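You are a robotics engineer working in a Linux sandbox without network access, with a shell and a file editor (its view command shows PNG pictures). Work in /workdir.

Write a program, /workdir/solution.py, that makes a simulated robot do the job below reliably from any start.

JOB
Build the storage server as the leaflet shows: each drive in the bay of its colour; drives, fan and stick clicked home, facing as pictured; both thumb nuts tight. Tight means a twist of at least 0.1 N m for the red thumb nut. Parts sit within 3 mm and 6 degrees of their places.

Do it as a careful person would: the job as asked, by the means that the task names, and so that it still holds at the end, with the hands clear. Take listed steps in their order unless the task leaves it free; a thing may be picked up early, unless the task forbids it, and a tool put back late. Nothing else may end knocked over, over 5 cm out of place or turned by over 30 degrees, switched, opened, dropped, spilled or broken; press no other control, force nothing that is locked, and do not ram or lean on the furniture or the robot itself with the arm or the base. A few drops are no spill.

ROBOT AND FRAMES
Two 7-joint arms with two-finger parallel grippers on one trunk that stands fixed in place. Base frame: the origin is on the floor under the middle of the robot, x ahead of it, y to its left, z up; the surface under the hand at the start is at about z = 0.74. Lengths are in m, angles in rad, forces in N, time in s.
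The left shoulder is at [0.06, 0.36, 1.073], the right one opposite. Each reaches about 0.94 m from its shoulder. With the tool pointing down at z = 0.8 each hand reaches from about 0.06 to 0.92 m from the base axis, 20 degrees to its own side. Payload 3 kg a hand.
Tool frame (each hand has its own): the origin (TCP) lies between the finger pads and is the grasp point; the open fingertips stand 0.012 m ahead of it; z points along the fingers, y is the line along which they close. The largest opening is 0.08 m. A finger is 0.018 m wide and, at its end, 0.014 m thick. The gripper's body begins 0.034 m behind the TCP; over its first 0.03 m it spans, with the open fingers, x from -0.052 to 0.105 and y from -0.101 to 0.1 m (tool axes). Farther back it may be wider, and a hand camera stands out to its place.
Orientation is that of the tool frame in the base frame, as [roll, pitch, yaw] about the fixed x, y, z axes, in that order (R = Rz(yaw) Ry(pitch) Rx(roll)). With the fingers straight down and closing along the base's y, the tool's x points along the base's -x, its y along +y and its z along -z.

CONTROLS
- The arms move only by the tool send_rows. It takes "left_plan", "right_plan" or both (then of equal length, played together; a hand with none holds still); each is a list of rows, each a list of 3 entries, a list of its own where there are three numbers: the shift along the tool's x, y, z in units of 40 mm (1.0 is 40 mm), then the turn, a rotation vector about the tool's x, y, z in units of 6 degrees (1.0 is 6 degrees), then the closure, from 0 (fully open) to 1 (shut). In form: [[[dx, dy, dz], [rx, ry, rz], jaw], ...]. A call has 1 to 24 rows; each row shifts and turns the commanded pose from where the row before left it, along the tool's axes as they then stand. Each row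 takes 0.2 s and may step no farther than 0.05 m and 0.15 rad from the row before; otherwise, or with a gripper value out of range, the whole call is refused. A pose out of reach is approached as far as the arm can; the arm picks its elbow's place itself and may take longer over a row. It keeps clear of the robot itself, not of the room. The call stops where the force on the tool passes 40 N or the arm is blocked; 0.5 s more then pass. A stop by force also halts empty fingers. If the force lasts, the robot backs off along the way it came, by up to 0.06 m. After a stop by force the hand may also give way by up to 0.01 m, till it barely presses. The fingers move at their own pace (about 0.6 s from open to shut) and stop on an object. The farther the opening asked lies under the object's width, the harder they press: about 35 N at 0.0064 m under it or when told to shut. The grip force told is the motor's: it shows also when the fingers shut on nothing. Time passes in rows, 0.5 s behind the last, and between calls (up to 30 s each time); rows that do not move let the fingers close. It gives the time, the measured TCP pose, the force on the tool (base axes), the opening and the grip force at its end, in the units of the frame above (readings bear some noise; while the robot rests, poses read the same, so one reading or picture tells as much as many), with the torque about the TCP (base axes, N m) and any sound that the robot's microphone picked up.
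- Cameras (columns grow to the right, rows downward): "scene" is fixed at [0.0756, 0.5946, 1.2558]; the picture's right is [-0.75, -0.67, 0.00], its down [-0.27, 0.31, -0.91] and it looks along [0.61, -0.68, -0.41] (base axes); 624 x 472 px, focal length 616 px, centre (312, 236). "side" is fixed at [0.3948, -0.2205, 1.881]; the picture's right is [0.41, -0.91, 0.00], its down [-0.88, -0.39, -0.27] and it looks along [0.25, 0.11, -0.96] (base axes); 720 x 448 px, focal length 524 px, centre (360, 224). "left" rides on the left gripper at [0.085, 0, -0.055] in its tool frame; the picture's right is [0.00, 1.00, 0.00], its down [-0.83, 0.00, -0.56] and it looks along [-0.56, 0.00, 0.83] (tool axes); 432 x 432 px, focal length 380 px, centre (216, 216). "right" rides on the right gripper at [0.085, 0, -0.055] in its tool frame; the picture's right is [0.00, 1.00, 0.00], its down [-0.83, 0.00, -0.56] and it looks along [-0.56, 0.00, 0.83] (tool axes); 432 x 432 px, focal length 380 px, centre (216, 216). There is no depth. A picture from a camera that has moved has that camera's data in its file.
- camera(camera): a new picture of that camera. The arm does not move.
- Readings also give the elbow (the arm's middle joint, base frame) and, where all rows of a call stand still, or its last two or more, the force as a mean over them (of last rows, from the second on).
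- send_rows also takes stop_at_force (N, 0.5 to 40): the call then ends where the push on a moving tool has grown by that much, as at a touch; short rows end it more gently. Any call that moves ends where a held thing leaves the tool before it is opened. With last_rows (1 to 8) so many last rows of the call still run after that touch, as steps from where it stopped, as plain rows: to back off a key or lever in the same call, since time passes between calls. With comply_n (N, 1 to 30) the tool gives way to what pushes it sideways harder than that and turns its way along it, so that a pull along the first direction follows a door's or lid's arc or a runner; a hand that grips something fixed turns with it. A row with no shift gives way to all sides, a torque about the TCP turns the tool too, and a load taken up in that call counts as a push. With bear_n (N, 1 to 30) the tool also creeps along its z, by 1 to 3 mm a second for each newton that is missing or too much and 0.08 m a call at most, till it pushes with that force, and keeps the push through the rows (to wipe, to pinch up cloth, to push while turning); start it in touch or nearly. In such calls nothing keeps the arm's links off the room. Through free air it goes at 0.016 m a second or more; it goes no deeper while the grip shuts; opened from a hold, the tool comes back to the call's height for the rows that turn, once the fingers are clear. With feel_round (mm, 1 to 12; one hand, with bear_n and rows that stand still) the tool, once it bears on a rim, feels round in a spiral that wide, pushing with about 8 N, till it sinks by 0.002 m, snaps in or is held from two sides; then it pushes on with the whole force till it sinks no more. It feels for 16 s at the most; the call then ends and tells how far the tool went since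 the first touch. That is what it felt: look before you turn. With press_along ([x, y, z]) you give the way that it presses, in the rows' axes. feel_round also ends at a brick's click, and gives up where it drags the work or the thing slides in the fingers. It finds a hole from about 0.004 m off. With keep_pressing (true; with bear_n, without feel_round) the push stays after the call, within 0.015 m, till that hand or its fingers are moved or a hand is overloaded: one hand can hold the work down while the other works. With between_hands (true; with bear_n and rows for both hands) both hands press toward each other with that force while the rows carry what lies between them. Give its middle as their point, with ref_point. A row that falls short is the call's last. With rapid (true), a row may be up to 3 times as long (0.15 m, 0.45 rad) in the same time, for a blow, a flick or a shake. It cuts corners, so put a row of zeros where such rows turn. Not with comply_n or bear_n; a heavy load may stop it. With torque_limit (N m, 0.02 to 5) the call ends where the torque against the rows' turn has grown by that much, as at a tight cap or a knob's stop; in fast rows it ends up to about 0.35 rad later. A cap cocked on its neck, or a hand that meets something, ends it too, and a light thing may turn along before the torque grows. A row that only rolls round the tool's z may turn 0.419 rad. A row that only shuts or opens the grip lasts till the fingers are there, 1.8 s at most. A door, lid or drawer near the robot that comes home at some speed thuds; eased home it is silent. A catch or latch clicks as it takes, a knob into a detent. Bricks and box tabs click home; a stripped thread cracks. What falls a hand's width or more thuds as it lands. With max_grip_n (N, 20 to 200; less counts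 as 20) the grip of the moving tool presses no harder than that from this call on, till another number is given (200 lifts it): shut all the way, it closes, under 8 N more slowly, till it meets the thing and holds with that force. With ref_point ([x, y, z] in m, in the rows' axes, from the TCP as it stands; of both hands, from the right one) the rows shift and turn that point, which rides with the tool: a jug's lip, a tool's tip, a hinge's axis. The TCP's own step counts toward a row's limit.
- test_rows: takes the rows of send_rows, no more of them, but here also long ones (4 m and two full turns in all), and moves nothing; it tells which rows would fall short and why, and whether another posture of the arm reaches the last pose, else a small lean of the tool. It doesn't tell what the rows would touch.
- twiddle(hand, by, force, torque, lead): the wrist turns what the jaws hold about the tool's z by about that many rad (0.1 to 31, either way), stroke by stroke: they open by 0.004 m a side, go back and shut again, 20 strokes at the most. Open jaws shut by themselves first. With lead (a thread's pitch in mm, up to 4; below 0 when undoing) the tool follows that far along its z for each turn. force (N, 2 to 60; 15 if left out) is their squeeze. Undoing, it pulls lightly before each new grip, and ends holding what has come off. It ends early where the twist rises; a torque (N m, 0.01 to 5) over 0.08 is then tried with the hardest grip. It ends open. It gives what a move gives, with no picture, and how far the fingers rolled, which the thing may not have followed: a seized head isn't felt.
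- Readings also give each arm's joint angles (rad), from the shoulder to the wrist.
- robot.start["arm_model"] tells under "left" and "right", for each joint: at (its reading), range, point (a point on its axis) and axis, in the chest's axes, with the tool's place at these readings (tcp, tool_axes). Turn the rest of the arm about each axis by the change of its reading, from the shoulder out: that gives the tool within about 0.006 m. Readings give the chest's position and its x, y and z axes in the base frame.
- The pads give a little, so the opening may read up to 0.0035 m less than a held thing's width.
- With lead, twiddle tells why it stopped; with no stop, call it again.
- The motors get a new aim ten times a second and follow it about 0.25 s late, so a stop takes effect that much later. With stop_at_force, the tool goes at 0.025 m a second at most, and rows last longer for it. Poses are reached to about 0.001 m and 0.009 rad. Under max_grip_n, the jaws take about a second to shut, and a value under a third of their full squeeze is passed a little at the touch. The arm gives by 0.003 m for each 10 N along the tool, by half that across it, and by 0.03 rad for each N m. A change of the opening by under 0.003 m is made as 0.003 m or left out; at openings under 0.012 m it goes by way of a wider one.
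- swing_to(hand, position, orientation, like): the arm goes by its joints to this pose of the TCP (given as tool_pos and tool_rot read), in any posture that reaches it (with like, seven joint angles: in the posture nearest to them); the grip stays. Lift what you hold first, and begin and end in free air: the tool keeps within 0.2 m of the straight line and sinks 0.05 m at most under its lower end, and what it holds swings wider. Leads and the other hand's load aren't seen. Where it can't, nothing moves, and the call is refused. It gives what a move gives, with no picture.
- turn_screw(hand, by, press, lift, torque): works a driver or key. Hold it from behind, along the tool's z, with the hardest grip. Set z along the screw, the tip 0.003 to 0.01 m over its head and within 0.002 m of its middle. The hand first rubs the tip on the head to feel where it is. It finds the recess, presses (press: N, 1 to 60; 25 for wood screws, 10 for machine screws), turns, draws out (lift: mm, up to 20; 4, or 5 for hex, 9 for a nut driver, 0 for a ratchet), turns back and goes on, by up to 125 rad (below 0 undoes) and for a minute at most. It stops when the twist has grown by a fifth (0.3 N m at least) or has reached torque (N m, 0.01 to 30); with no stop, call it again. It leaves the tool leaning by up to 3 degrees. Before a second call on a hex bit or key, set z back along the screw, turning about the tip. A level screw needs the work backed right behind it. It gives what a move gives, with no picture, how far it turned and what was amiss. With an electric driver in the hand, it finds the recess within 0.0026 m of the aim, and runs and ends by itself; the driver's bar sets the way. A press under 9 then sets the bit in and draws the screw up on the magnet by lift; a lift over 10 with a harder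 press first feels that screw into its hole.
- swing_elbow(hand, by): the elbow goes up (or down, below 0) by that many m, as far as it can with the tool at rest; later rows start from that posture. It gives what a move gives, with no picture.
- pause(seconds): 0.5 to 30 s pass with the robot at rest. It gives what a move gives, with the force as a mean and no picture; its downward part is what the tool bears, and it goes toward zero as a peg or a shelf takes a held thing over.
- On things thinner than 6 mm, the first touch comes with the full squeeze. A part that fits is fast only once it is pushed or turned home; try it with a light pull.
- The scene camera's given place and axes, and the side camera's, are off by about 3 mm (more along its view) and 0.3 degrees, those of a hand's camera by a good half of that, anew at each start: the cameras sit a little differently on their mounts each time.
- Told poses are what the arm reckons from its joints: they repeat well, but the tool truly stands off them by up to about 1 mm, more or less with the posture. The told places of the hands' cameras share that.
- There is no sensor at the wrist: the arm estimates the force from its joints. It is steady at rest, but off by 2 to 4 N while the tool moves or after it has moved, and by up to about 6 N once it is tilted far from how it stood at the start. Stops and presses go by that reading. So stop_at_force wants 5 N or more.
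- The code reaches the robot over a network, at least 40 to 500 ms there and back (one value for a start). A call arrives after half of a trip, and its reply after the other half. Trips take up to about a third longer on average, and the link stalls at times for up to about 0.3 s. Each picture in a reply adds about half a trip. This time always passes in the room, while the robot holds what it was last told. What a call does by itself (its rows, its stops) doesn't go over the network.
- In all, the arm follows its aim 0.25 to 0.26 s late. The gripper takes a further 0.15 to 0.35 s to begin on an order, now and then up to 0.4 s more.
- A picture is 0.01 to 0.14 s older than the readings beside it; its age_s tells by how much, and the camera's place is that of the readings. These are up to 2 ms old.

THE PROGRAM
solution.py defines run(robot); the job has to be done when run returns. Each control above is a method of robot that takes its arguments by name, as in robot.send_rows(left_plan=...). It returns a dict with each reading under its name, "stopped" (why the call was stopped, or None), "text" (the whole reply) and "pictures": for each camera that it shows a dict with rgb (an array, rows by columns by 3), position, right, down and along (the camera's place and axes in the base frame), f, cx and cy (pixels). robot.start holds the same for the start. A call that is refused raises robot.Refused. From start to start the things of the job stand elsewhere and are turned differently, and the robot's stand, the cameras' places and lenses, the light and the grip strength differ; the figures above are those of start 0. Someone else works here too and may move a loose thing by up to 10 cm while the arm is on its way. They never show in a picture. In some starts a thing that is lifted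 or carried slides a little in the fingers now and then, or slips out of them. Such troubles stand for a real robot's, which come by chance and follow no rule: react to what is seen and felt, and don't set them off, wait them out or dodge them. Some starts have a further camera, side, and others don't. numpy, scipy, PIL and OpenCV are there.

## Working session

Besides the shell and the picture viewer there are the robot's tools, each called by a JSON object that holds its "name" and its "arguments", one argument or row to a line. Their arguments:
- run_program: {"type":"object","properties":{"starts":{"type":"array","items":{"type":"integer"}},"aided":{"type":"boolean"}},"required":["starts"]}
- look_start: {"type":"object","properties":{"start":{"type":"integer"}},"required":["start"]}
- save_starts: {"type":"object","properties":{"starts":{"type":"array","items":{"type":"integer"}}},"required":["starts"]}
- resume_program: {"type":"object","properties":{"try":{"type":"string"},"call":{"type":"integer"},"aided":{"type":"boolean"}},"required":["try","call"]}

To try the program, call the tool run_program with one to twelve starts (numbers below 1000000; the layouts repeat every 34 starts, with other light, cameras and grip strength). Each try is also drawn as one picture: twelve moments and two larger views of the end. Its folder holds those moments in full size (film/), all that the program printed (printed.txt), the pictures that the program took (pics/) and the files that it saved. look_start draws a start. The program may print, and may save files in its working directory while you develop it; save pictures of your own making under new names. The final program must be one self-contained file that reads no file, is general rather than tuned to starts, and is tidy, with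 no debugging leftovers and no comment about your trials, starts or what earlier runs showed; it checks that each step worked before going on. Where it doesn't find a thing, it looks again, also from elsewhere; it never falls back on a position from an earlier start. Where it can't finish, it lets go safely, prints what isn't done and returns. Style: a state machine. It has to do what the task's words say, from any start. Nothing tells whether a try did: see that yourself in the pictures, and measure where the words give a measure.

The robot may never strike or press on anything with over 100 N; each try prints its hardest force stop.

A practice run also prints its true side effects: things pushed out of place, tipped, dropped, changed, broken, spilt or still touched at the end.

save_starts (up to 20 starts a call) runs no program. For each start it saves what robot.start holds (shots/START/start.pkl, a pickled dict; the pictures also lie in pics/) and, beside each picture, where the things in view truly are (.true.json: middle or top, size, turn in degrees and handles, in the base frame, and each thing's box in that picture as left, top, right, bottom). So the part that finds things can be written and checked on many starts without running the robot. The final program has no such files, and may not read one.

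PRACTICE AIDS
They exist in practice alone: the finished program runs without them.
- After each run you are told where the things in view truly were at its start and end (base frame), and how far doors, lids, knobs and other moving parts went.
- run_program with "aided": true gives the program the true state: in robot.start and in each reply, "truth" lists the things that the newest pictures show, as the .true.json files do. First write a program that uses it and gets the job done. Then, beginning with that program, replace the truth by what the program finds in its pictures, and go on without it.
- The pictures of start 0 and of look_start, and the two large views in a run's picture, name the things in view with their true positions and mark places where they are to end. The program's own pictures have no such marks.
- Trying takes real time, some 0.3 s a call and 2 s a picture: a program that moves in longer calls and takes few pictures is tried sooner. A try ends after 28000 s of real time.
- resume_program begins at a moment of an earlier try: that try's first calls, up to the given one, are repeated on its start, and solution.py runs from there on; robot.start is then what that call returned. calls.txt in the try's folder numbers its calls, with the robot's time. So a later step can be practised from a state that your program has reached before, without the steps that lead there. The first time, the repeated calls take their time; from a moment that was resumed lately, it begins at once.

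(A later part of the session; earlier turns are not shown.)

```bash
cd /workdir && cat src/g_job.py
```

```text
# ---------------------------------------------------------------- the job

class State(enum.Enum):
    (SURVEY, CHOOSE, SLIDE, DRAG, PICK, HAND_OVER, CARRY, SET_DOWN, INSERT, REGRIP,
     PRESS, TAMP, SCREW, CHECK, RECOVER, FINISH, DONE) = range(17)


class Step:
    """A place in the chassis, the things that may go there, and how they are made fast.

    The hand lets go short of the place where it would touch a neighbour. Over that goal lies the mouth of a slot
    that the thing is tucked into, and the thing may stand proud by so much before it is made fast. All are in mm."""

    def __init__(self, things, position, fastening, proud, any_way=False, short=0.0, mouth=0.0):
        self.things, self.seat, self.fastening, self.any_way = things, shift(*np.multiply(position, MM)), fastening, any_way
        self.proud, self.short, self.mouth = proud * MM, short * MM, mouth * MM
        self.felt, self.done, self.misses, self.pushes = False, False, 0, 0

    def fits(self, grip):
        """A nut is screwed on with the hand along its axis."""
        return self.fastening is not State.SCREW or grip.pose[2, 2] < -np.cos(4 * DEG)


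def leaflet_steps(world):
    lid_top = POST_TOP + LID_THICKNESS
    return [*(Step([drive], (x, 0, DECK), State.PRESS, 18) for drive, x in zip(world.drives, BAYS.values())),
            Step([world.fan], (FAN_X, 0, DECK), State.PRESS, 0, short=12, mouth=4),
            Step([world.filter], (FILTER_X, 0, DECK), State.TAMP, 12, mouth=18),
            *(Step(world.panels, (0, y, DECK), State.TAMP, 10, mouth=16) for y in (GROOVE_Y, -GROOVE_Y)),
            Step([world.lid], (0, 0, POST_TOP), None, 3, any_way=True),
            *(Step(world.nuts, (x, 0, lid_top), State.SCREW, 6.6, any_way=True) for x in (POST_X, -POST_X)),
            Step([world.stick], (*PORT, DECK), State.PRESS, 5)]


def station(x, y, lean, yaw=0):
    """The tool's pose from which its camera looks down on the bench."""
    return shift(x, y, BENCH_Z + 0.56) @ turn(z=yaw * DEG) @ turn(y=-lean * DEG) @ frame(rotation=[[0, -1, 0], [-1, 0, 0], [0, 0, -1]]) @ inverse(CAMERA)


STATIONS = [[station(0.57, 0.3, 10), station(0.57, 0.04, 10), station(0.57, -0.2, 10), station(0.6, -0.42, 10, -15)],
            [station(0.78, -0.48, 0, -15), station(0.78, -0.25, 0), station(0.78, 0.0, 0), station(0.78, 0.27, 0)]]
NUT_TORQUE, NUT_PITCH = 0.2, 0.8
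PATIENCE = 80


def moved(before, after):
    distance, angle = apart(before, after)
    return distance > 12 * MM or angle > 12 * DEG


class Build:
    """The state machine. Each state's method does its part and returns the next state."""

    def __init__(self, robot):
        self.link = Link(robot)
        self.world = World(self.link)
        self.planner = Planner(self.world)
        self.steps = leaflet_steps(self.world)
        self.step = self.thing = self.plan = self.tool = None
        self.aligned = False
        self.keep_out = Boxes()
        self.effort = self.surveys = 0

    def run(self):
        state = State.SURVEY
        while state is not State.DONE:
            self.effort += 1
            if self.effort > 2 * PATIENCE:
                state = State.FINISH
            try:
                state = getattr(self, state.name.lower())()
            except Trouble as trouble:
                print(f"{state.name}: {trouble}")
                self.effort += 5
                state = State.RECOVER

    # ------------------------------------------------------------ moves

    def travel(self, arm, goal):
        if sum(apart(arm.pose, goal)) > 5 * MM:
            stopped = arm.follow(self.planner.route(arm, goal))
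            if stopped or moved(arm.pose, goal):
                raise Trouble(f"the {arm.side} hand did not arrive: {stopped}")

    def park(self, arm):
        goal = shift(0.45, -0.5 * arm.chain.sign, BENCH_Z + 0.38) @ DOWN
        if moved(arm.pose, goal):
            self.travel(arm, goal)

    def rise(self, arm):
        """Lifts the hand straight up over the things, gently at first."""
        top = above(arm.pose, self.planner.riding(arm))
        if top[2, 3] > arm.pose[2, 3] + 5 * MM:
            clear = raised(arm.pose, min(0.04, top[2, 3] - arm.pose[2, 3]))
            stopped = arm.follow(arm.chain.between(arm.pose, clear, 0.006) + arm.chain.between(clear, top, 0.02))
            self.feel_load(arm)
            if stopped and stopped != OUT_OF_REACH:
                raise Trouble(f"the {arm.side} hand could not rise: {stopped}")

    def descend(self, arm, goal, force=8, step=0.012):
        """Goes over the goal and down to it, stopping at a touch. Returns the height that is left."""
        over = raised(goal, arm.pose[2, 3] - goal[2, 3])
        arm.follow(arm.chain.between(arm.pose, over, 0.012) + [over] + arm.chain.between(over, goal, step), stop_at_force=force)
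        self.feel_load(arm)
        return arm.pose[2, 3] - goal[2, 3]

    def come_down(self, arm, goal, force=8):
        if self.descend(arm, goal, force) > 3 * MM:
            raise Trouble(f"the {arm.side} hand met something on its way down")

    def feel_load(self, arm):
        load = self.world.load(arm)
        if load and arm.empty:
            raise Trouble(f"the {load.name} slipped out")

    def reach_for(self, thing, arm, grip):
        """Brings the open hand down round the thing and shuts it. Returns False if the thing had moved."""
        world, planned = self.world, thing.pose
        self.park(world.other(arm))
        obstacles = world.solids(thing, world.bench, world.rack)
        openings = [min(grip.width + spare * MM, FULL_OPENING) for spare in (20, 12)]
        arm.opening = next((opening for opening in openings if opening > grip.release and not grip.roll
                            and arm.hand(opening).at(planned @ grip.approach).gap(obstacles) > 4 * MM), grip.release)
        self.travel(arm, above(planned @ grip.approach, arm.hand()))
        for lift in (0.04, 0.0):
            view = world.picture(arm)
            if view.frames(view.project((thing.pose @ grip.pose)[:3, 3])[0], 30):
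                if not world.locate(thing, [view]) or moved(planned, thing.pose):
                    self.rise(arm)
                    return False
            if grip.snug and not lift:
                self.straddle(thing, arm, thing.pose @ grip.pose)
            else:
                self.come_down(arm, raised(thing.pose @ grip.approach, lift), 10)
        self.take(thing, arm, grip)
        return True

    def straddle(self, thing, arm, tool):
        """Gets the jaws round a thing as wide as their opening. One finger goes down first and shoves it into line."""
        up, across = max(np.r_[thing.pose[:3, :3].T, -thing.pose[:3, :3].T], key=lambda axis: axis[2]), tool[:3, 1]
        tip = min(place(tool, [(x, FULL_OPENING / 2, FINGERTIP) for x in (-9 * MM, 9 * MM)]), key=lambda point: point @ up)
        depth = ((thing.solid.corners() - tip) @ up).max()

        def pose(out, under, roll):
            return shift(*tip + out * MM * across + (depth - under * MM) * up) @ turn(*roll * DEG * np.cross(up, across)) @ shift(*-tip) @ tool

        self.come_down(arm, pose(3, 5.5, 8), 10)
        goal = pose(-3.3, depth / MM, 0)
        arm.creep([pose(-1.5, 5.5, 8), pose(-3, 3.5, 0), goal], 25)
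        if arm.pose[2, 3] > goal[2, 3] + depth - 3 * MM:
            raise Trouble(f"the jaws did not get round the {thing.name}")

    def tuck(self, thing, goal, step):
        """Lowers a long thing into its slot. The far corner goes in first and finds the slot's end, then the rest swings down."""
        arm, tool, mouth = thing.carrier, inverse(thing.local), step.mouth
        half = thing.shape.solid.half[0] * [1, 1, 0]
        corner = -np.sign(tool[:3, 3]) * half * (half == half.max())
        along, across = unit(corner), unit(np.cross(UP, corner))
        tilt = 6 * MM / half.max()

        def pose(inside, height, tilt, aside=0):
            return goal @ shift(*corner + (aside * across - inside * along) * MM + height * UP) @ turn(*tilt * across) @ shift(*-corner) @ tool

        slack = 1.5 * (step.misses % 3)
        sway, beyond = 0.012 * half.max() / MM + slack / 3, 0.03 * half.max() / MM + slack
        path = [pose(4 + slack, mouth + under * MM, tilt, side * sway) for under, side in ((3, 0), (0, 0), (-1.5, 1), (-3, -1), (-5, 1), (-9, 0))]
        arm.creep(path + [pose(-beyond, mouth - 9 * MM, tilt), pose(-beyond, max(mouth - 10 * MM, 0), 0)], 20)

    def take(self, thing, arm, grip):
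        arm.set_opening(max(grip.width - 8 * MM, 0))
        if not -min(4 * MM, 0.6 * grip.width) < arm.gap - grip.width < 2.5 * MM + 0.012 * abs(grip.roll):
            arm.set_opening(min(max(arm.gap, grip.width) + 10 * MM, FULL_OPENING))
            raise Trouble(f"the {arm.side} hand missed the {thing.name}")
        arm.width = grip.width
        miss = (inverse(arm.pose) @ thing.pose @ grip.approach)[:3, 3] * [1, 0, 1]
        thing.carrier = arm
        thing.local = thing.gripped = shift(*miss) @ inverse(grip.pose)

    def let_go(self, arm):
        thing = self.world.load(arm)
        thing.put(thing.pose)
        arm.set_opening(loose(arm.width))

    def over_top(self, thing, arm, grip, height):
        """Brings the shut fingertips this high over the thing's top."""
        self.park(self.world.other(arm))
        arm.opening = 0.0
        self.travel(arm, above(thing.pose @ grip.pose, arm.hand()))
        self.descend(arm, raised(thing.pose @ grip.pose, height))

    def over_seated(self, thing):
        """Gets ready to press on a thing in the chassis. Returns the arm and its pose in touch with the seated thing."""
        self.step.pushes += 1
        holds = self.planner.holds(thing, raised(thing.pose, 2 * MM), self.planner.every_hold(thing.presses))
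        if not holds:
            raise Trouble(f"no way to press the {thing.name}")
        _, arm, grip = holds[0]
        self.over_top(thing, arm, grip, self.step.short + 6 * MM)
        return arm, thing.pose @ grip.pose

    def seat(self, thing):
        """Takes the thing to be in the place of this step, whichever way round it was put there."""
        seats = [self.world.chassis.pose @ self.step.seat @ spin for spin in thing.alike]
        thing.put(min(seats, key=lambda seat: sum(apart(seat, thing.pose))), self.world.chassis)

    def arrange(self, thing, step):
        """Plans how the thing gets to the step's place or, with no step, out of the way. Returns the state that begins it."""
        planner, arm = self.planner, thing.carrier
        self.thing, self.step = thing, step
        goals = [thing.origin] if self.effort > PATIENCE else []
        if step:
            spins = thing.alike if step.any_way or thing.fallen and thing is self.world.stick else thing.alike[:1]
            goals = [raised(self.world.chassis.pose @ step.seat @ spin, step.short) for spin in spins]

        def carry(starts):
            return planner.carry(thing, starts, goals, step and step.fits, self.keep_out)

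        self.plan = carry([Hold(0.0, arm, Grip(inverse(thing.local), arm.width))] if arm else planner.grasps(thing))
        if self.plan:
            return State.PICK if not arm else State.HAND_OVER if self.plan.second else State.CARRY
        if arm:
            raise Trouble(f"no way to move the {thing.name}")
        self.plan = planner.haul(thing, carry)
        return State.DRAG

    # ------------------------------------------------------------ states

    def survey(self):
        """Looks over the bench, and again from other places while something is missing."""
        world, views = self.world, []
        aside = (0, 0.05, -0.05)[self.surveys % 3]
        self.surveys += 1
        for stations in STATIONS:
            for pose in stations:
                arm = world.arms[int(pose[1, 3] < -0.1)]
                self.park(world.other(arm))
                arm.opening = 0.05 if arm.camera_offset is None else FULL_OPENING
                self.travel(arm, shift(0, aside, -abs(aside)) @ pose)
                views.append(world.picture(arm))
            missing = [thing.name for thing in world.things if thing.lost and not world.locate(thing, views)]
            if not missing:
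                return State.CHOOSE
        raise Trouble(f"not found: {', '.join(missing)}")

    def choose(self):
        """Decides what is to be moved next."""
        world, planner = self.world, self.planner
        if any(map(world.load, world.arms)):
            return self.arrange(self.thing, self.step if self.effort <= PATIENCE else None)
        if self.effort > PATIENCE:
            return State.FINISH
        if any(thing.lost for thing in world.things):
            return State.SURVEY
        distance, angle = apart(world.chassis.pose, planner.stand())
        if not self.aligned and distance < 15 * MM and angle < 5 * DEG:
            self.aligned, self.effort = True, 0
        if not self.aligned:
            self.plan, blockers, swept = planner.slide_path()
            self.keep_out = Boxes.joined([SERVER.at(planner.stand()), swept])
            return self.arrange(blockers[0], None) if blockers else State.SLIDE
        self.keep_out = SERVER.at(world.chassis.pose)
        for nut in () if world.lid.carrier else planner.stranded(self.keep_out):
            with contextlib.suppress(Trouble):
                return self.arrange(nut, None)
        step = next((step for step in self.steps if not step.done), None)
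        if step is None:
            return State.FINISH
        seat = world.chassis.pose @ step.seat
        return self.arrange(min((thing for thing in step.things if thing.carrier is None), key=lambda thing: apart(thing.pose, seat)[0]), step)

    def drag(self):
        """Slides a thing that can't be gripped where it lies to a better place, under the shut fingertips."""
        (_, arm, grip), way = self.plan
        self.over_top(self.thing, arm, grip, 6 * MM)
        self.descend(arm, raised(arm.pose, -0.014), 6, 1.5 * MM)
        pressing = raised(arm.pose, -3 * MM)
        arm.follow([pressing, *arm.chain.between(pressing, shift(*way) @ pressing, 5 * MM)], stop_at_force=25)
        self.rise(arm)
        self.world.locate(self.thing, [self.world.picture(arm)])
        return State.CHOOSE

    def slide(self):
        """Slides the chassis toward its stand, holding it by a bay and taking some of its weight."""
        chassis = self.world.chassis
        (_, arm, grip), poses = self.planner.slide_hold(self.plan)
        if self.reach_for(chassis, arm, grip):
            steps = [inverse(a @ grip.pose) @ b @ grip.pose for a, b in zip(poses, poses[1:])]
            stopped = arm.follow(list(itertools.accumulate(steps, np.matmul, initial=raised(arm.pose, 4 * MM))))
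            self.let_go(arm)
            self.rise(arm)
            self.world.locate(chassis, [self.world.picture(arm)])
            if stopped:
                raise Trouble(f"the chassis stuck: {stopped}")
        return State.CHOOSE

    def pick(self):
        """Takes the thing and tries it with a light pull. One that holds fast in its place has clicked or is on its thread."""
        thing, step, (_, arm, grip) = self.thing, self.step, self.plan.first
        if not self.reach_for(thing, arm, grip):
            return State.CHOOSE
        thing.origin, start = thing.pose, arm.pose
        in_place = step and step.fastening in (State.PRESS, State.SCREW) and apart(thing.pose, self.world.chassis.pose @ step.seat)[0] < 6 * MM
        fast = arm.creep([raised(start, 12 * MM)], 9 if in_place else 25)
        self.feel_load(arm)
        if not fast:
            return State.HAND_OVER if self.plan.second else State.CARRY
        self.descend(arm, start)
        if in_place and step.fastening is State.SCREW:
            return State.SCREW
        self.let_go(arm)
        self.rise(arm)
        if not in_place:
            raise Trouble(f"the {thing.name} is stuck")
        step.felt = True
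        self.seat(thing)
        return State.CHECK

    def hand_over(self):
        world, thing = self.world, self.thing
        giver, (_, taker, grip) = thing.carrier, self.plan.second
        self.rise(giver)
        self.travel(giver, self.plan.meeting @ inverse(thing.local))
        world.gauge(thing, [world.picture(giver)])
        taker.opening = min(grip.width + 12 * MM, FULL_OPENING)
        self.travel(taker, thing.pose @ grip.pose @ shift(z=-0.06))
        view = world.picture(taker)
        seen, _ = fit(thing.shape, thing.pose, [view], Boxes(), thing.shape.middle(thing.pose), [2 * MM] * 3 + [1 * DEG] * 3)
        if taker.follow(taker.chain.between(taker.pose, seen @ grip.pose @ shift(z=-0.04), 0.012)
                        + [seen @ grip.pose @ shift(z=z) for z in np.linspace(-0.04, 0, 5)], stop_at_force=8):
            raise Trouble("the hands met at the handover")
        thing.put(seen, giver)
        self.take(thing, taker, grip)
        giver.set_opening(loose(giver.width))
        giver.follow([giver.pose @ shift(z=-back) for back in np.r_[np.arange(0.003, 0.025, 0.003), 0.04, 0.06, 0.08]])
        self.feel_load(taker)
        world.gauge(thing, [world.picture(taker)])
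        self.park(giver)
        return State.CHOOSE

    def carry(self):
        """Brings the thing just over its goal and measures both. Small things, which would roll away if they fell, go low."""
        world, thing, step = self.world, self.thing, self.plan.final and self.step
        arm, chassis, goal = thing.carrier, world.chassis, self.plan.goal
        seat, planned, entry = inverse(chassis.pose) @ goal, goal @ inverse(thing.local), self.planner.entry(thing, goal)
        self.park(world.other(arm))
        low = thing.small and lowest(thing.solid) < SAFE_Z - 0.01 and self.planner.low_route(arm, raised(planned, entry))
        if not low:
            self.rise(arm)
            self.travel(arm, above(planned, self.planner.riding(arm)))
        elif arm.follow(low, stop_at_force=12):
            self.feel_load(arm)
            raise Trouble(f"the {arm.side} hand met something on its way")
        for near in (True,) if low else (False, True):
            views = [world.picture(arm)]
            self.feel_load(arm)
            world.gauge(thing, views)
            if step and thing is not world.lid:
                world.refine(chassis, views)
                goal = chassis.pose @ seat
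            self.tool = goal @ inverse(thing.local)
            if moved(planned, self.tool):
                self.rise(arm)
                return State.CHOOSE
            if not near and self.descend(arm, raised(self.tool, entry)) > 3 * MM:
                return self.missed()
        return State.INSERT if step else State.SET_DOWN

    def missed(self):
        """The held thing met something too early."""
        if self.step:
            self.step.misses += 1
            if self.thing in self.world.panels:
                return State.REGRIP
        raise Trouble(f"the {self.thing.name} did not reach its place")

    def set_down(self):
        arm = self.thing.carrier
        self.descend(arm, raised(self.tool, -3 * MM), 9, 2 * MM)
        self.let_go(arm)
        self.rise(arm)
        self.world.locate(self.thing, [self.world.picture(arm)])
        return State.CHOOSE

    def insert(self):
        """Lowers the thing into its place, feeling for the opening if it has to."""
        thing, step, arm, tool = self.thing, self.step, self.thing.carrier, self.tool
        self.link.clicked, step.pushes = False, 0
        if step.mouth:
            self.tuck(thing, tool @ thing.local, step)
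        left = self.descend(arm, raised(tool, -3 * MM), 9, 2 * MM) - 3 * MM
        if left > step.proud and not step.mouth:
            arm.send([np.eye(4)] * 2, bear_n=8, feel_round=5, press_along=(-UP @ arm.pose[:3, :3]).tolist())
            self.feel_load(arm)
            left = arm.pose[2, 3] - tool[2, 3]
        if left > step.proud:
            return self.missed()
        if step.fastening is State.SCREW:
            return State.SCREW
        if step.fastening is State.PRESS and not step.short and not self.link.clicked:
            self.descend(arm, raised(tool, -10 * MM), 34, 1 * MM)
        step.felt = self.link.clicked if step.fastening is State.PRESS else step.fastening is None
        self.let_go(arm)
        self.seat(thing)
        self.rise(arm)
        return State.CHECK if step.felt else step.fastening

    def regrip(self):
        """Stands a panel, which may have slid in the fingers unseen, on the deck beside its groove and takes it anew."""
        thing, arm, grip = self.thing, self.thing.carrier, self.plan.first.grip
        self.effort += 5
        self.rise(arm)
        stand = self.plan.goal @ shift(y=9 * MM * np.sign(self.step.seat[1, 3]))
        self.descend(arm, raised(stand @ grip.pose, 0.03))
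        self.descend(arm, raised(stand @ grip.pose, -4 * MM), 14, 2 * MM)
        self.let_go(arm)
        thing.put(stand)
        self.descend(arm, stand @ grip.pose)
        self.take(thing, arm, grip)
        self.rise(arm)
        return State.CHOOSE

    def press(self):
        """Presses the thing down with the shut fingertips, ever more firmly, until it snaps home."""
        arm, goal = self.over_seated(self.thing)
        for force, pace in ((34, 1 * MM), (40, 2 * MM)):
            if not self.link.clicked:
                self.descend(arm, raised(goal, -16 * MM), force, pace)
        self.step.felt = self.link.clicked
        self.rise(arm)
        return State.CHECK

    def tamp(self):
        """Presses lightly on the thing's top and feels that it is where it should be."""
        arm, goal = self.over_seated(self.thing)
        self.step.felt = abs(self.descend(arm, raised(goal, -6 * MM), 14, 1.5 * MM) - 6 * MM) < 2.5 * MM
        self.rise(arm)
        return State.CHECK

    def screw(self):
        """Runs the nut down its stud until the twist rises."""
        arm = self.thing.carrier
        self.seat(self.thing)
        arm.exact, arm.opening = None, 0.03
        for _ in range(6):
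            why = self.link.call("twiddle", hand=arm.side, by=20, force=15, torque=NUT_TORQUE, lead=NUT_PITCH)["text"].partition("stopped:")[2]
            if why:
                break
        self.step.felt = "torque asked" in why
        self.rise(arm)
        return State.CHECK

    def check(self):
        """The step is done if the thing was felt to go home and isn't seen elsewhere. Else it is pressed again, or counts as loose."""
        world, thing, step = self.world, self.thing, self.step
        seat, arm = thing.pose, min(world.arms, key=lambda arm: apart(arm.pose, thing.pose)[0])
        thing.fallen, thing.origin = not step.felt, seat
        seen = thing not in world.panels and world.locate(thing, [world.picture(arm)])
        in_place = not seen or apart(seat, thing.pose)[0] < step.short + 9 * MM and thing.pose[2, 2] > np.cos(7 * DEG)
        if in_place and (step.felt or step.fastening in (State.PRESS, State.TAMP) and step.pushes < 2):
            thing.put(seat, world.chassis)
            if not step.felt:
                return step.fastening
            step.done, self.effort = True, 0
            return State.CHOOSE
        thing.carrier, thing.local, step.felt = None, thing.pose, False
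        raise Trouble(f"the {thing.name} is not home")

    def recover(self):
        """Frees the hands. A thing that slipped out has to be found again."""
        world = self.world
        for arm in world.arms:
            load = world.load(arm)
            if load and (arm.empty or load is world.chassis):
                self.let_go(arm)
                load.lost, load.fallen = True, load is not world.chassis
            self.rise(arm)
        return State.CHECK if self.step and not self.step.done and self.thing.carrier is world.chassis else State.CHOOSE

    def finish(self):
        """Sets down whatever is still held, clears the hands and tells what is left undone."""
        for arm in self.world.arms:
            with contextlib.suppress(Trouble):
                if self.world.load(arm):
                    self.descend(arm, raised(arm.pose, BENCH_Z - lowest(self.planner.riding(arm).at(arm.pose))))
                    self.let_go(arm)
                self.rise(arm)
                self.park(arm)
        undone = [step.things[0].name for step in self.steps if not step.done]
        print(f"Not done: {', '.join(undone)}" if undone else "The server is built.")
        return State.DONE


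def run(robot):
    Build(robot).run()
```

```bash
cd /workdir && cat src/e_world.py src/d_shapes.py
```

```text
# ---------------------------------------------------------------- how the things lie and are held

def loose(width):
    """The least opening that frees a thing of this width."""
    return min(max(width + 4 * MM, 13 * MM), FULL_OPENING)


class Grip:
    """The tool's pose in a thing's frame, with the width between the jaws.

    To reach farther the hand may come rolled; the thing then swings into line as it is lifted."""

    def __init__(self, pose, width, cost=0.0, roll=0.0):
        self.pose, self.width, self.cost, self.roll = pose, width, cost, roll
        self.approach = pose @ turn(x=roll)
        self.snug = width > FULL_OPENING - MM
        self.release = loose(width + 0.03 * abs(roll)) if width else 0.0


def pinches(points, closing, approach, width, tilts, cost=0.0, rolls=(0,)):
    """Grips at points in mm. They close along one direction and come along another, tilted about the first."""
    grips = []
    for point, tilt, roll, sign in itertools.product(points, tilts, rolls, (1, -1)):
        y = sign * np.array(closing, float)
        z = place(turn(*np.multiply(closing, tilt * DEG)), approach)
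        grips.append(Grip(frame(np.multiply(point, MM), np.transpose([np.cross(y, z), y, z])), width * MM, cost + abs(tilt) / 40, roll * DEG))
    return grips


def lying(shape, up):
    """The pose at the base's axis in which the thing rests on the bench with this direction of its own upward."""
    side = np.cross(up, UP)
    tipped = turn(*(side * np.pi / 2 if side.any() else [np.pi * (up[2] < 0), 0, 0]))
    corners = shape.solid.at(tipped).corners().reshape(-1, 3)
    middle = (corners.min(0) + corners.max(0)) / 2
    return shift(-middle[0], -middle[1], BENCH_Z - corners[:, 2].min()) @ tipped


X, Y = np.eye(3)[:2]
PLATE = 4 * MM
FACING = -90 * DEG
HALF_TURN = [np.eye(4), turn(z=np.pi)]
ANY_TURN = [turn(z=k * 15 * DEG) for k in range(24)]
FAN_TURNS = [shift(z=0.04) @ turn(x=k * np.pi / 2) @ shift(z=-0.04) for k in range(4)]
TILTS = (0, 15, -15, 30, -30, 45, -45)


class Thing:
    """A thing on the bench. Its pose is kept relative to its carrier: a hand, the chassis or nothing."""

    def __init__(self, name, shape, rests=(), yaws=(), alike=(np.eye(4),), grips=(), turns=(np.eye(4),), presses=(),
                 sure=0.6, stands=True, small=False):
        self.name, self.shape, self.yaws, self.alike = name, shape, yaws, alike
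        self.presses, self.sure, self.stands, self.small = presses, sure, stands, small
        self.rests = [lying(shape, up) for up in rests]
        self.upright = lying(shape, UP)
        self.grips = [Grip(spin @ grip.pose, grip.width, grip.cost, grip.roll) for grip in grips if self.takes(grip) for spin in turns]
        self.carrier, self.local, self.gripped, self.origin = None, turn(z=FACING), None, None
        self.lost, self.fallen = True, False

    def takes(self, grip):
        """Whether the hand is clear of the thing itself in this grip."""
        solid = self.shape.solid.at(inverse(grip.approach))
        return PALM.gap(solid) > 3 * MM and finger_boxes(max(grip.release, grip.width + 4 * MM)).gap(solid) > MM

    @property
    def pose(self):
        return self.local if self.carrier is None else self.carrier.pose @ self.local

    @property
    def solid(self):
        return self.shape.solid.at(self.pose)

    def put(self, pose, carrier=None):
        self.carrier, self.lost = carrier, False
        self.local = pose if carrier is None else inverse(carrier.pose) @ pose


def make_fixtures():
    quarters = FACING + np.arange(4) * np.pi / 2
    return [Thing("bench", bench_shape(), yaws=FACING + np.arange(-6, 6.1, 0.5) * DEG),
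            Thing("leaflet", leaflet_shape(), yaws=FACING + np.arange(-25, 26) * DEG, sure=0.4),
            Thing("rack", rack_shape(), yaws=quarters, sure=0.55),
            Thing("panel rack", panel_rack_shape(), yaws=quarters[:2], alike=HALF_TURN)]


def make_chassis():
    bays = [grip for x in BAYS.values() for z, tilts in ((58, [0]), (60, TILTS[1:3]), (61, TILTS[3:5]))
            for grip in pinches([(x, 0, z)], Y, -UP, 77.2, tilts, abs(x) / 60)]
    chassis = Thing("chassis", chassis_shape(), [UP], grips=bays, sure=0.55)
    chassis.grips += pinches([(FAN_X + 14.4, y, 45) for y in (-28, 28)], X, -UP, 3, TILTS[1:5])
    return chassis


def make_drive(colour):
    flat = [grip for side in (1, -1) for x, tilts in ((6.5, [0]), (8.5, TILTS[1:3]), (9.5, TILTS[3:5]))
            for grip in pinches([(side * x, 0, 32)], Y, -side * X, 70, tilts)]
    edgewise = [grip for side in (1, -1) for grip in pinches([(0, side * 25, 32)], X, -side * Y, 15, TILTS[:5])]
    return Thing(f"{colour} drive", drive_shape(colour), [UP, X, -X, Y, -Y], sure=0.52,
                 grips=pinches([(0, 0, 86)], Y, -UP, 70, TILTS) + flat + edgewise,
                 presses=pinches([(0, 0, 112)], Y, -UP, 0, TILTS[:5]))


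def make_fan():
    edges = [grip for side in (1, -1) for x, tilts in ((10.5, [0]), (12, TILTS[1:3]), (14, TILTS[3:5]))
             for z in (40, 31, 49)[:3 if any(tilts) else 1] for grip in pinches([(side * x, 0, z)], Y, -side * X, 80, tilts, abs(z - 40) / 20)]
    deep = pinches([(0, 0, 68)], X, -UP, 25, TILTS[:3]) + pinches([(0, 0, 74)], X, -UP, 25, [0], 0.5)
    shallow = [grip for y in (26, -26) for z, tilts in ((84, [0]), (86, TILTS[1:3])) for grip in pinches([(0, y, z)], X, -UP, 25, tilts, 0.3)]
    return Thing("fan", fan_shape(), [X, UP, -X], alike=FAN_TURNS, sure=0.65,
                 grips=edges + deep + shallow, turns=FAN_TURNS,
                 presses=pinches([(0, 0, 92)], Y, -UP, 0, [0]) + pinches([(0, 0, 95)], X, -UP, 0, TILTS[1:5]))


def make_filter():
    return Thing("dust filter", filter_shape(), [UP, X], alike=HALF_TURN, sure=0.45, stands=False,
                 grips=pinches([(0, 24, 90), (0, -24, 90)], X, -UP, 6, TILTS),
                 presses=pinches([(0, 0, 108)], X, -UP, 0, [0]) + pinches([(0, 0, 108)], Y, -UP, 0, [0]))


def make_panel():
    return Thing("side panel", panel_shape(), [Y], alike=HALF_TURN, sure=0.3, stands=False,
                 grips=pinches([(72, 0, 96), (-72, 0, 96)], Y, -UP, 3, TILTS[:5]),
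                 presses=pinches([(0, 0, 114)], Y, -UP, 0, [0]))


def make_lid():
    tilts = (*TILTS[:5], 38, -38)
    return Thing("lid", lid_shape(), [UP], yaws=np.arange(0, 180, 3) * DEG, alike=HALF_TURN, sure=0.55,
                 grips=pinches([(0, 0, 22)], Y, -UP, 16, tilts) + pinches([(22, 0, 22), (-22, 0, 22)], Y, -UP, 16, tilts, 1)
                 + pinches([(x, 0, 26) for x in (-22, 0, 22)], Y, -UP, 16, tilts, 3, rolls=(14, -14)))


def make_nut():
    upright = [grip for z, tilts in ((13.5, [0]), (15.7, TILTS[1:3]), (16.7, TILTS[3:5])) for grip in pinches([(0, 0, z)], Y, -UP, 17.6, tilts)]
    slanted = [grip for side in (1, -1) for z, tilts in ((15.7, (45, 63)), (7.5, [90]), (-0.7, (135, 153)))
               for grip in pinches([(side * 7.6, 0, z)], Y, -UP, 17.6, np.multiply(side, tilts))]
    return Thing("thumb nut", nut_shape(), [UP, X, -UP], alike=ANY_TURN, sure=0.65, small=True,
                 grips=upright + slanted, turns=ANY_TURN[:12])


def make_stick():
    flat = [grip for side in (1, -1) for grip in pinches([(0, side * 11.6, 35)], X, -UP, 18, (-side * 45, -side * 50), 1)]
    return Thing("boot stick", stick_shape(), [UP, Y, X], alike=HALF_TURN, sure=0.25, stands=False, small=True,
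                 grips=pinches([(0, 0, 35)], X, -UP, 18, (0, 15, -15, 33, -33, 45, -45)) + flat,
                 presses=pinches([(0, 1, 57)], X, -UP, 0, [33]) + pinches([(0, -1, 57)], X, -UP, 0, [-33]))


# ---------------------------------------------------------------- what is known of the bench

class World:
    """Both arms and all things, kept up to date from the hands' cameras."""

    def __init__(self, link):
        self.link = link
        self.arms = [Arm(link, side) for side in SIDES]
        self.bench, self.leaflet, self.rack, self.panel_rack = self.fixtures = make_fixtures()
        self.chassis, self.fan, self.filter, self.lid, self.stick = make_chassis(), make_fan(), make_filter(), make_lid(), make_stick()
        self.drives = [make_drive(colour) for colour in BAYS]
        self.panels, self.nuts = [make_panel(), make_panel()], [make_nut(), make_nut()]
        self.things = [self.bench, self.leaflet, self.chassis, self.lid, self.panel_rack, *self.drives, self.filter, self.stick,
                       self.rack, *self.panels, self.fan, *self.nuts]

    def other(self, arm):
        return self.arms[arm is self.arms[0]]

    def load(self, arm):
        return next((thing for thing in self.things if thing.carrier is arm), None)

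    def known(self, without):
        return [thing for thing in self.things if not thing.lost and thing not in without]

    def solids(self, *without):
        return Boxes.joined(thing.solid for thing in self.known(without))

    def opaques(self, *without):
        beyond = [] if self.bench.lost or self.bench in without else [BEYOND_BENCH.at(self.bench.pose)]
        return Boxes.joined(beyond + [thing.shape.opaque.at(thing.pose) for thing in self.known(without)])

    def picture(self, arm):
        picture = self.link.call("camera", camera=arm.side)["pictures"][arm.side]
        arm.exact = camera_pose(picture) @ inverse(CAMERA)
        if arm.camera_offset is None:
            fingers = View(picture, CAMERA, Boxes())
            found, _ = fit(finger_shape(arm.gap), np.eye(4), [fingers], Boxes(), CAMERA, [1.5 * MM, 1.5 * MM, 3 * MM] + [0.01 * DEG] * 3)
            arm.camera_offset = shift(*-found[:3, 3])
        blockers = Boxes.joined([finger_boxes(arm.gap).grown(MM).at(arm.pose), self.other(arm).body()])
        return View(picture, arm.pose @ arm.camera_offset @ CAMERA, blockers)

    def guesses(self, thing, views, depths):
        """Groups of poses at which to look for the thing. The first is where it is expected."""
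        expected = [thing.pose] if not thing.lost else [thing.origin] if thing.fallen else []
        yield [self.supported(thing, pose) for pose in expected]
        taken = Boxes.joined(rival.solid for rival in self.known([thing, *self.fixtures])).grown(4 * MM)

        def vacant(poses):
            return [pose for pose in poses if taken.distance([thing.shape.middle(pose)[:3, 3]])[0] > 0]

        if thing in self.panels and not self.panel_rack.lost:
            yield vacant(self.panel_slots())
        levels = [0] + [top - BENCH_Z for _, top in self.plates(thing) if thing.fallen and top > BENCH_Z + 0.01]
        for level, rest in itertools.product(levels, thing.rests if thing.shape.colour != "any" else ()):
            poses = colour_guesses(thing.shape, raised(rest, level), views, taken, depths)
            yield vacant(self.supported(thing, pose) for pose in poses if abs(self.footing(thing, pose)) < 7 * MM)
        if len(thing.yaws):
            yield vacant(outline_guesses(thing.shape, thing.yaws, views, depths))

    def panel_slots(self):
        return [self.panel_rack.pose @ shift(0, y * MM, PLATE) for y in PANEL_SLOTS]

    def plates(self, thing):
        """The flat parts on which this thing could lie, each with the height of its top."""
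        bases = [base for base in self.known([thing]) if base in (self.rack, self.panel_rack, self.chassis, self.lid)]
        plates = [base.solid.part(0) for base in bases if thing not in self.fixtures]
        return [(plate, plate.centre[0, 2] + plate.half[0, 2]) for plate in plates]

    def footing(self, thing, pose):
        """How far the thing has to rise to rest on the bench or on the plates under it."""
        corners = thing.shape.solid.at(pose).corners().reshape(-1, 3)
        feet = corners + (corners.mean(0) - corners) * [0.3, 0.3, 0]
        floor = np.full(len(feet), BENCH_Z + PLATE * (self.rack.lost and thing in (*self.drives, self.filter, self.stick)))
        for plate, top in self.plates(thing):
            over = (plate.distance(feet * [1, 1, 0] + plate.centre * UP) == 0) & (feet[:, 2] > top - 7 * MM)
            floor = np.maximum(floor, top * over)
        return (floor - feet[:, 2]).max()

    def supported(self, thing, pose, views=()):
        """The pose, set on what is under it if it is nearly there: along the line of sight, or else upright."""
        if thing is self.bench:
            return raised(pose, BENCH_Z - pose[2, 3])
        rise = self.footing(thing, pose)
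        way = unit(views[0].eye - thing.shape.middle(pose)[:3, 3]) if len(views) == 1 else UP
        return shift(*rise * way / max(way[2], 0.5)) @ pose if abs(rise) < 7 * MM else pose

    def locate(self, thing, views):
        """Finds the thing in the pictures, where it was or anywhere else. Returns whether it did.

        The first good match counts, or the best of all for a thing that has fallen."""
        others = self.opaques(thing)
        depths = [view.open_depth(others) for view in views]
        pose, mark = None, thing.sure
        for rank, guesses in enumerate(self.guesses(thing, views, depths)):
            match = best_fit(thing.shape, guesses, views, others, depths, rank == 0, thing.fallen)
            pose, mark = match if match[1] > mark else (pose, mark)
            if pose is not None and not thing.fallen:
                break
        if pose is None:
            thing.lost = True
            return False
        if thing is not self.chassis:
            pose = self.supported(thing, pose, views)
        if thing in self.panels and not self.panel_rack.lost:
            self.refine(self.panel_rack, views)
            pose = next((slot for slot in self.panel_slots() if apart(slot, pose)[0] < 0.025), pose)
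        if thing in self.nuts and pose[2, 2] > 0.9:
            pose = pose @ turn(z=heading(thing.pose) - heading(pose))
        likes = sorted((pose @ spin for spin in thing.alike), key=lambda like: apart(like, thing.pose)[1])
        thing.put(max(likes, key=lambda like: blade_match(like, views, others)) if thing is self.fan else likes[0])
        return True

    def refine(self, thing, views, distance=1.5 * MM):
        """Corrects a resting thing's pose by a little. Returns the share of its edges that were found."""
        shape = thing.shape
        pose, share = fit(shape, self.supported(thing, thing.pose), views, self.opaques(thing), shape.middle(thing.pose), shape.doubt(distance))
        thing.put(pose if thing is self.chassis else self.supported(thing, pose, views))
        return share

    def gauge(self, thing, views):
        """Measures how a thing sits in the hand, as it was gripped or slid. Returns the share of its edges that were found."""
        arm, others, gripped = thing.carrier, self.opaques(thing), thing.carrier.pose @ thing.gripped
        if all(others.hit(view.eye, thing.pose[None, :3, 3] - view.eye)[0] < 1 for view in views):
            return 0.0
        plays = ((1.2 * MM, 0.1 * MM, 0.4 * DEG + min(thing.shape.lean, DEG)), (6 * MM, 6 * MM, 8 * DEG))
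        if thing in self.panels:
            plays = ((1e-5, 1e-5, 1e-5),) * 2
        firm, slid = (fit(thing.shape, gripped, views, others, arm.pose, [x, 0.3 * MM, z, 0.3 * DEG, swivel, 0.4 * DEG]) for x, z, swivel in plays)
        pose, share = slid if slid[1] > firm[1] + 0.1 else firm
        thing.put(pose, arm)
        if share > firm[1]:
            thing.gripped = thing.local
        return share


# ---------------------------------------------------------------- the things

def finger_shape(opening):
    """The edges of both fingers that the hand's own camera sees."""
    lines = [((9, 1.5, 9.2), (9, 14, 9.2)), ((9, 9.3, -6.1), (9, 9.3, 9.2)), ((9, 14.35, -6.1), (9, 14.35, 9.2)),
             ((9, 0, -6.1), (9, 9, -6.1)), ((9, 8.2, -6.1), (-8.4, 8.2, -6.1)), ((-8.4, 0, -6.1), (-8.4, 8, -6.1)),
             ((9, -0.1, -6.1), (9, -0.1, 0.5)), ((9, -0.1, -6.1), (2.5, -0.1, -6.1)),
             ((-8.4, -0.1, -6.1), (-2.5, -0.1, -6.1)), ((9, 16.2, -7), (10, 22.6, -18))]
    shape = Shape()
    for ends, sign in itertools.product(lines, (-1, 1)):
        shape.line(*(np.add(ends, [0, opening / 2 / MM, 0]) * [1, sign, 1]), (0.7, 0, -0.7), "any")
    return shape


DECK = 28
BAYS = {"blue": 48, "green": 16, "yellow": -16, "red": -48}
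GROOVE_Y, FAN_X, FILTER_X, POST_X, PORT = 53, 87, -85, 117, (85, -79)
POST_TOP, STUD_TOP, LID_THICKNESS = 132.5, 144, 3
CHASSIS_BASE = Boxes.spanning([(-129, 129), (-93, 65), (0, DECK)])
SERVER = Boxes.spanning([[(-129, 129), (-58, 58), (0, 150)], [(-45, 45), (-8, 8), (150, 161)]])


def chassis_shape():
    shape = Shape("green")
    shape.box((-130, 130), (-94.2, 65.9), (0, DECK), "light", trim=9)
    for colour, x in BAYS.items():
        shape.pocket(x, 0, (11.1, 38.6), (DECK, 62), 3.3, colour, colour)
    for sign in (-1, 1):
        shape.pocket(0, sign * GROOVE_Y, (103.4, 4.8), (DECK, 44), 2.2, "dark", "dark")
        shape.cylinder(sign * POST_X, 0, (DECK, POST_TOP), 5.4, "light")
        shape.cylinder(sign * POST_X, 0, (POST_TOP, STUD_TOP), 2.4, "light")
    shape.pocket(FAN_X, 0, (15.9, 43.5), (DECK, 44), 3, "dark", "any")
    shape.pocket(FILTER_X, 0, (6.3, 43.5), (DECK, 46), 2.6, "dark", "dark")
    shape.pocket(*PORT, (9.4, 5.65), (DECK, 37), 3.1, "any", "any")
    return shape


def drive_shape(colour):
    """The body with its connector, its tape, its label and its board."""
    shape = Shape(colour, 0.7 * DEG)
    shape.box((-7.5, 7.5), (-35, 35), (10, 100), "light")
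    shape.spots = shape.spots[(shape.spots[:, 3] > -0.5) | (shape.spots[:, 2] > 52 * MM)]
    shape.box((-5.8, 5.8), (-34.5, 34.5), (0, 10), "any")
    shape.box((-7.7, 7.7), (-35.2, -5.3), (86, 100.2), colour)
    shape.face([(0, 7.7), (-29, 29), (30, 82)], 0, 1, "any")
    shape.face([(-7.7, 0), (-30, 30), (11, 50)], 0, -1, "any")
    return shape


def fan_shape():
    shape = Shape("dark", 3 * DEG)
    shape.box((-12.5, 12.5), (-40, 40), (0, 80), "dark")
    shape.spots = shape.spots[shape.spots[:, 3] < 0.5]
    shape.add_spots(np.array([(12.5, y * a, 40 + z * b) for y, z in ((38, 29), (29, 38), (31, 31))
                              for a, b in itertools.product((-1, 1), repeat=2)]), (1, 0, 0), "dark")
    shape.disc((12.8, 0, 40), 13.9, "light", axis=0)
    shape.disc((-12.8, 0, 40), 13.9, "dark", axis=0, sign=-1)
    for x, y, z in itertools.product((-1, 1), repeat=3):
        shape.disc((12.8 * x, 35.6 * y, 40 + 35.6 * z), 3, "any", axis=0, sign=x)
    return shape


def blade_match(pose, views, others):
    """How well the fan's seven blades stand as they should in this pose. They alone tell which edge is its top."""
    radius, angle = (grid.ravel() for grid in np.meshgrid(np.arange(18, 36) * MM, np.arange(84) * 2 * np.pi / 84))
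    points = place(pose, np.c_[np.full(len(angle), 6 * MM), radius * np.cos(angle), 0.04 + radius * np.sin(angle)])
    facing = [view for view in views if unit(view.eye - points[0]) @ pose[:3, 0] > 0.7 and view.shows(points[::5], pose[:3, 0], others).all()]
    return sum(np.mean(np.log(sample(view.root, view.project(points)[0]).mean(1)) * np.cos(7 * angle - 40 * DEG)) for view in facing)


def filter_shape():
    shape = Shape("orange", 1 * DEG)
    shape.box((-3, 3), (-40, 40), (0, 96), "orange")
    shape.spots = shape.spots[np.abs(shape.spots[:, 3]) < 0.5]
    for sign in (-1, 1):
        shape.face([(-3, 3), (-33.7, 33.7), (7, 79)], 0, sign, "dark")
        shape.add_spots(np.array([(3 * sign, y, 88) for y in (-30, -10, 10, 30)]), (sign, 0, 0), "orange")
    return shape


def panel_shape():
    shape = Shape(lean=1.2 * DEG)
    shape.box((-100, 100), (-1.5, 1.5), (0, 102), "any", clear=True)
    return shape


def lid_shape():
    shape = Shape("grey")
    shape.box((-129, 129), (-58, 58), (0, LID_THICKNESS), "grey")
    shape.box((-45, 45), (-8, 8), (16, 28), "light", bevel=1.7)
    for sign in (-1, 1):
        shape.box(sorted((33 * sign, 45 * sign)), (-8, 8), (LID_THICKNESS, 16), "light")
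        shape.disc((POST_X * sign, 0, LID_THICKNESS), 2.8, "any")
        for y in (24, 32, 40, 48):
            shape.face([(-80, 80), (sign * y - 1.5, sign * y + 1.5), (0, LID_THICKNESS + 0.1)], 2, 1, "any")
    return shape


def nut_shape():
    shape = Shape("red")
    shape.cylinder(0, 0, (0, 13.2), 8.58, "red")
    shape.disc((0, 0, 15), 7.15, "red")
    shape.disc((0, 0, 0), 2.6, "any", sign=-1)
    return shape


def stick_shape():
    shape = Shape("purple", 1.5 * DEG)
    shape.box((-9, 9), (-4.5, 4.5), (12, 42), "purple", bevel=1.7)
    shape.box((-6, 6), (-2.25, 2.25), (0, 12), "any")
    return shape


PANEL_SLOTS = (-24.4, 24.4)


def rack_shape():
    shape = Shape()
    shape.box((-100, 95), (-50, 171), (0, 4), "light")
    for x in (-70.5, -23.5, 23.5, 70.5):
        shape.pocket(x, 0, (11.1, 38.6), (4, 24), 2.8, "any", "any")
    shape.pocket(-10.5, 115, (6.5, 43.5), (4, 22), 2.8, "any", "any")
    shape.pocket(54.5, 115, (15.9, 43.5), (4, 16), 2.8, "any", "any")
    shape.pocket(-70.5, 100, (9.4, 5.65), (4, 12), 2.8, "any", "any")
    return shape


def panel_rack_shape():
    shape = Shape()
    shape.box((-120.3, 120.3), (-50, 50), (0, 3), "light")
    for y in PANEL_SLOTS:
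        shape.pocket(0, y, (103.8, 4.9), (3, 20), 3.2, "any", "any")
    return shape


def leaflet_shape():
    """The leaning face, with its bottom edge along x, and the room behind it."""
    shape = Shape()
    depth, height = 170, 265
    normal = unit(np.array([0, -height, depth]))
    shape.quad([(-210, 0, 3), (210, 0, 3), (210, depth, height), (-210, depth, height)], normal, "beige")
    shape.add_spots(np.linspace((-200, 8, 17), (200, 8, 17), 20), UP, "beige")
    lean = turn(x=-np.arctan2(depth, height))
    shape.solid = shape.opaque = Boxes.spanning([(-210, 210), (0.5, 120), (-60, np.hypot(depth, height))]).at(lean)
    return shape


BENCH_HALF_WIDTH, BENCH_DEPTH = 520, 600


def bench_shape():
    """The top, with its near edge along x."""
    shape = Shape()
    shape.face([(-BENCH_HALF_WIDTH, BENCH_HALF_WIDTH), (0, BENCH_DEPTH), (0, 0)], 2, 1, "any")
    shape.edges, shape.spots = shape.edges[shape.edges[:, 1] < 0.4], shape.spots[shape.spots[:, 1] < 0.25]
    shape.solid = Boxes.spanning([(-BENCH_HALF_WIDTH, BENCH_HALF_WIDTH), (0, BENCH_DEPTH), (-60, 0)])
    return shape


BEYOND_BENCH = Boxes.spanning([[(-1500, 1500), (-900, 3), (-1, 8)], [(BENCH_HALF_WIDTH, 1500), (-900, 900), (-1, 30)],
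                               [(-1500, -BENCH_HALF_WIDTH), (-900, 900), (-1, 30)]])
```

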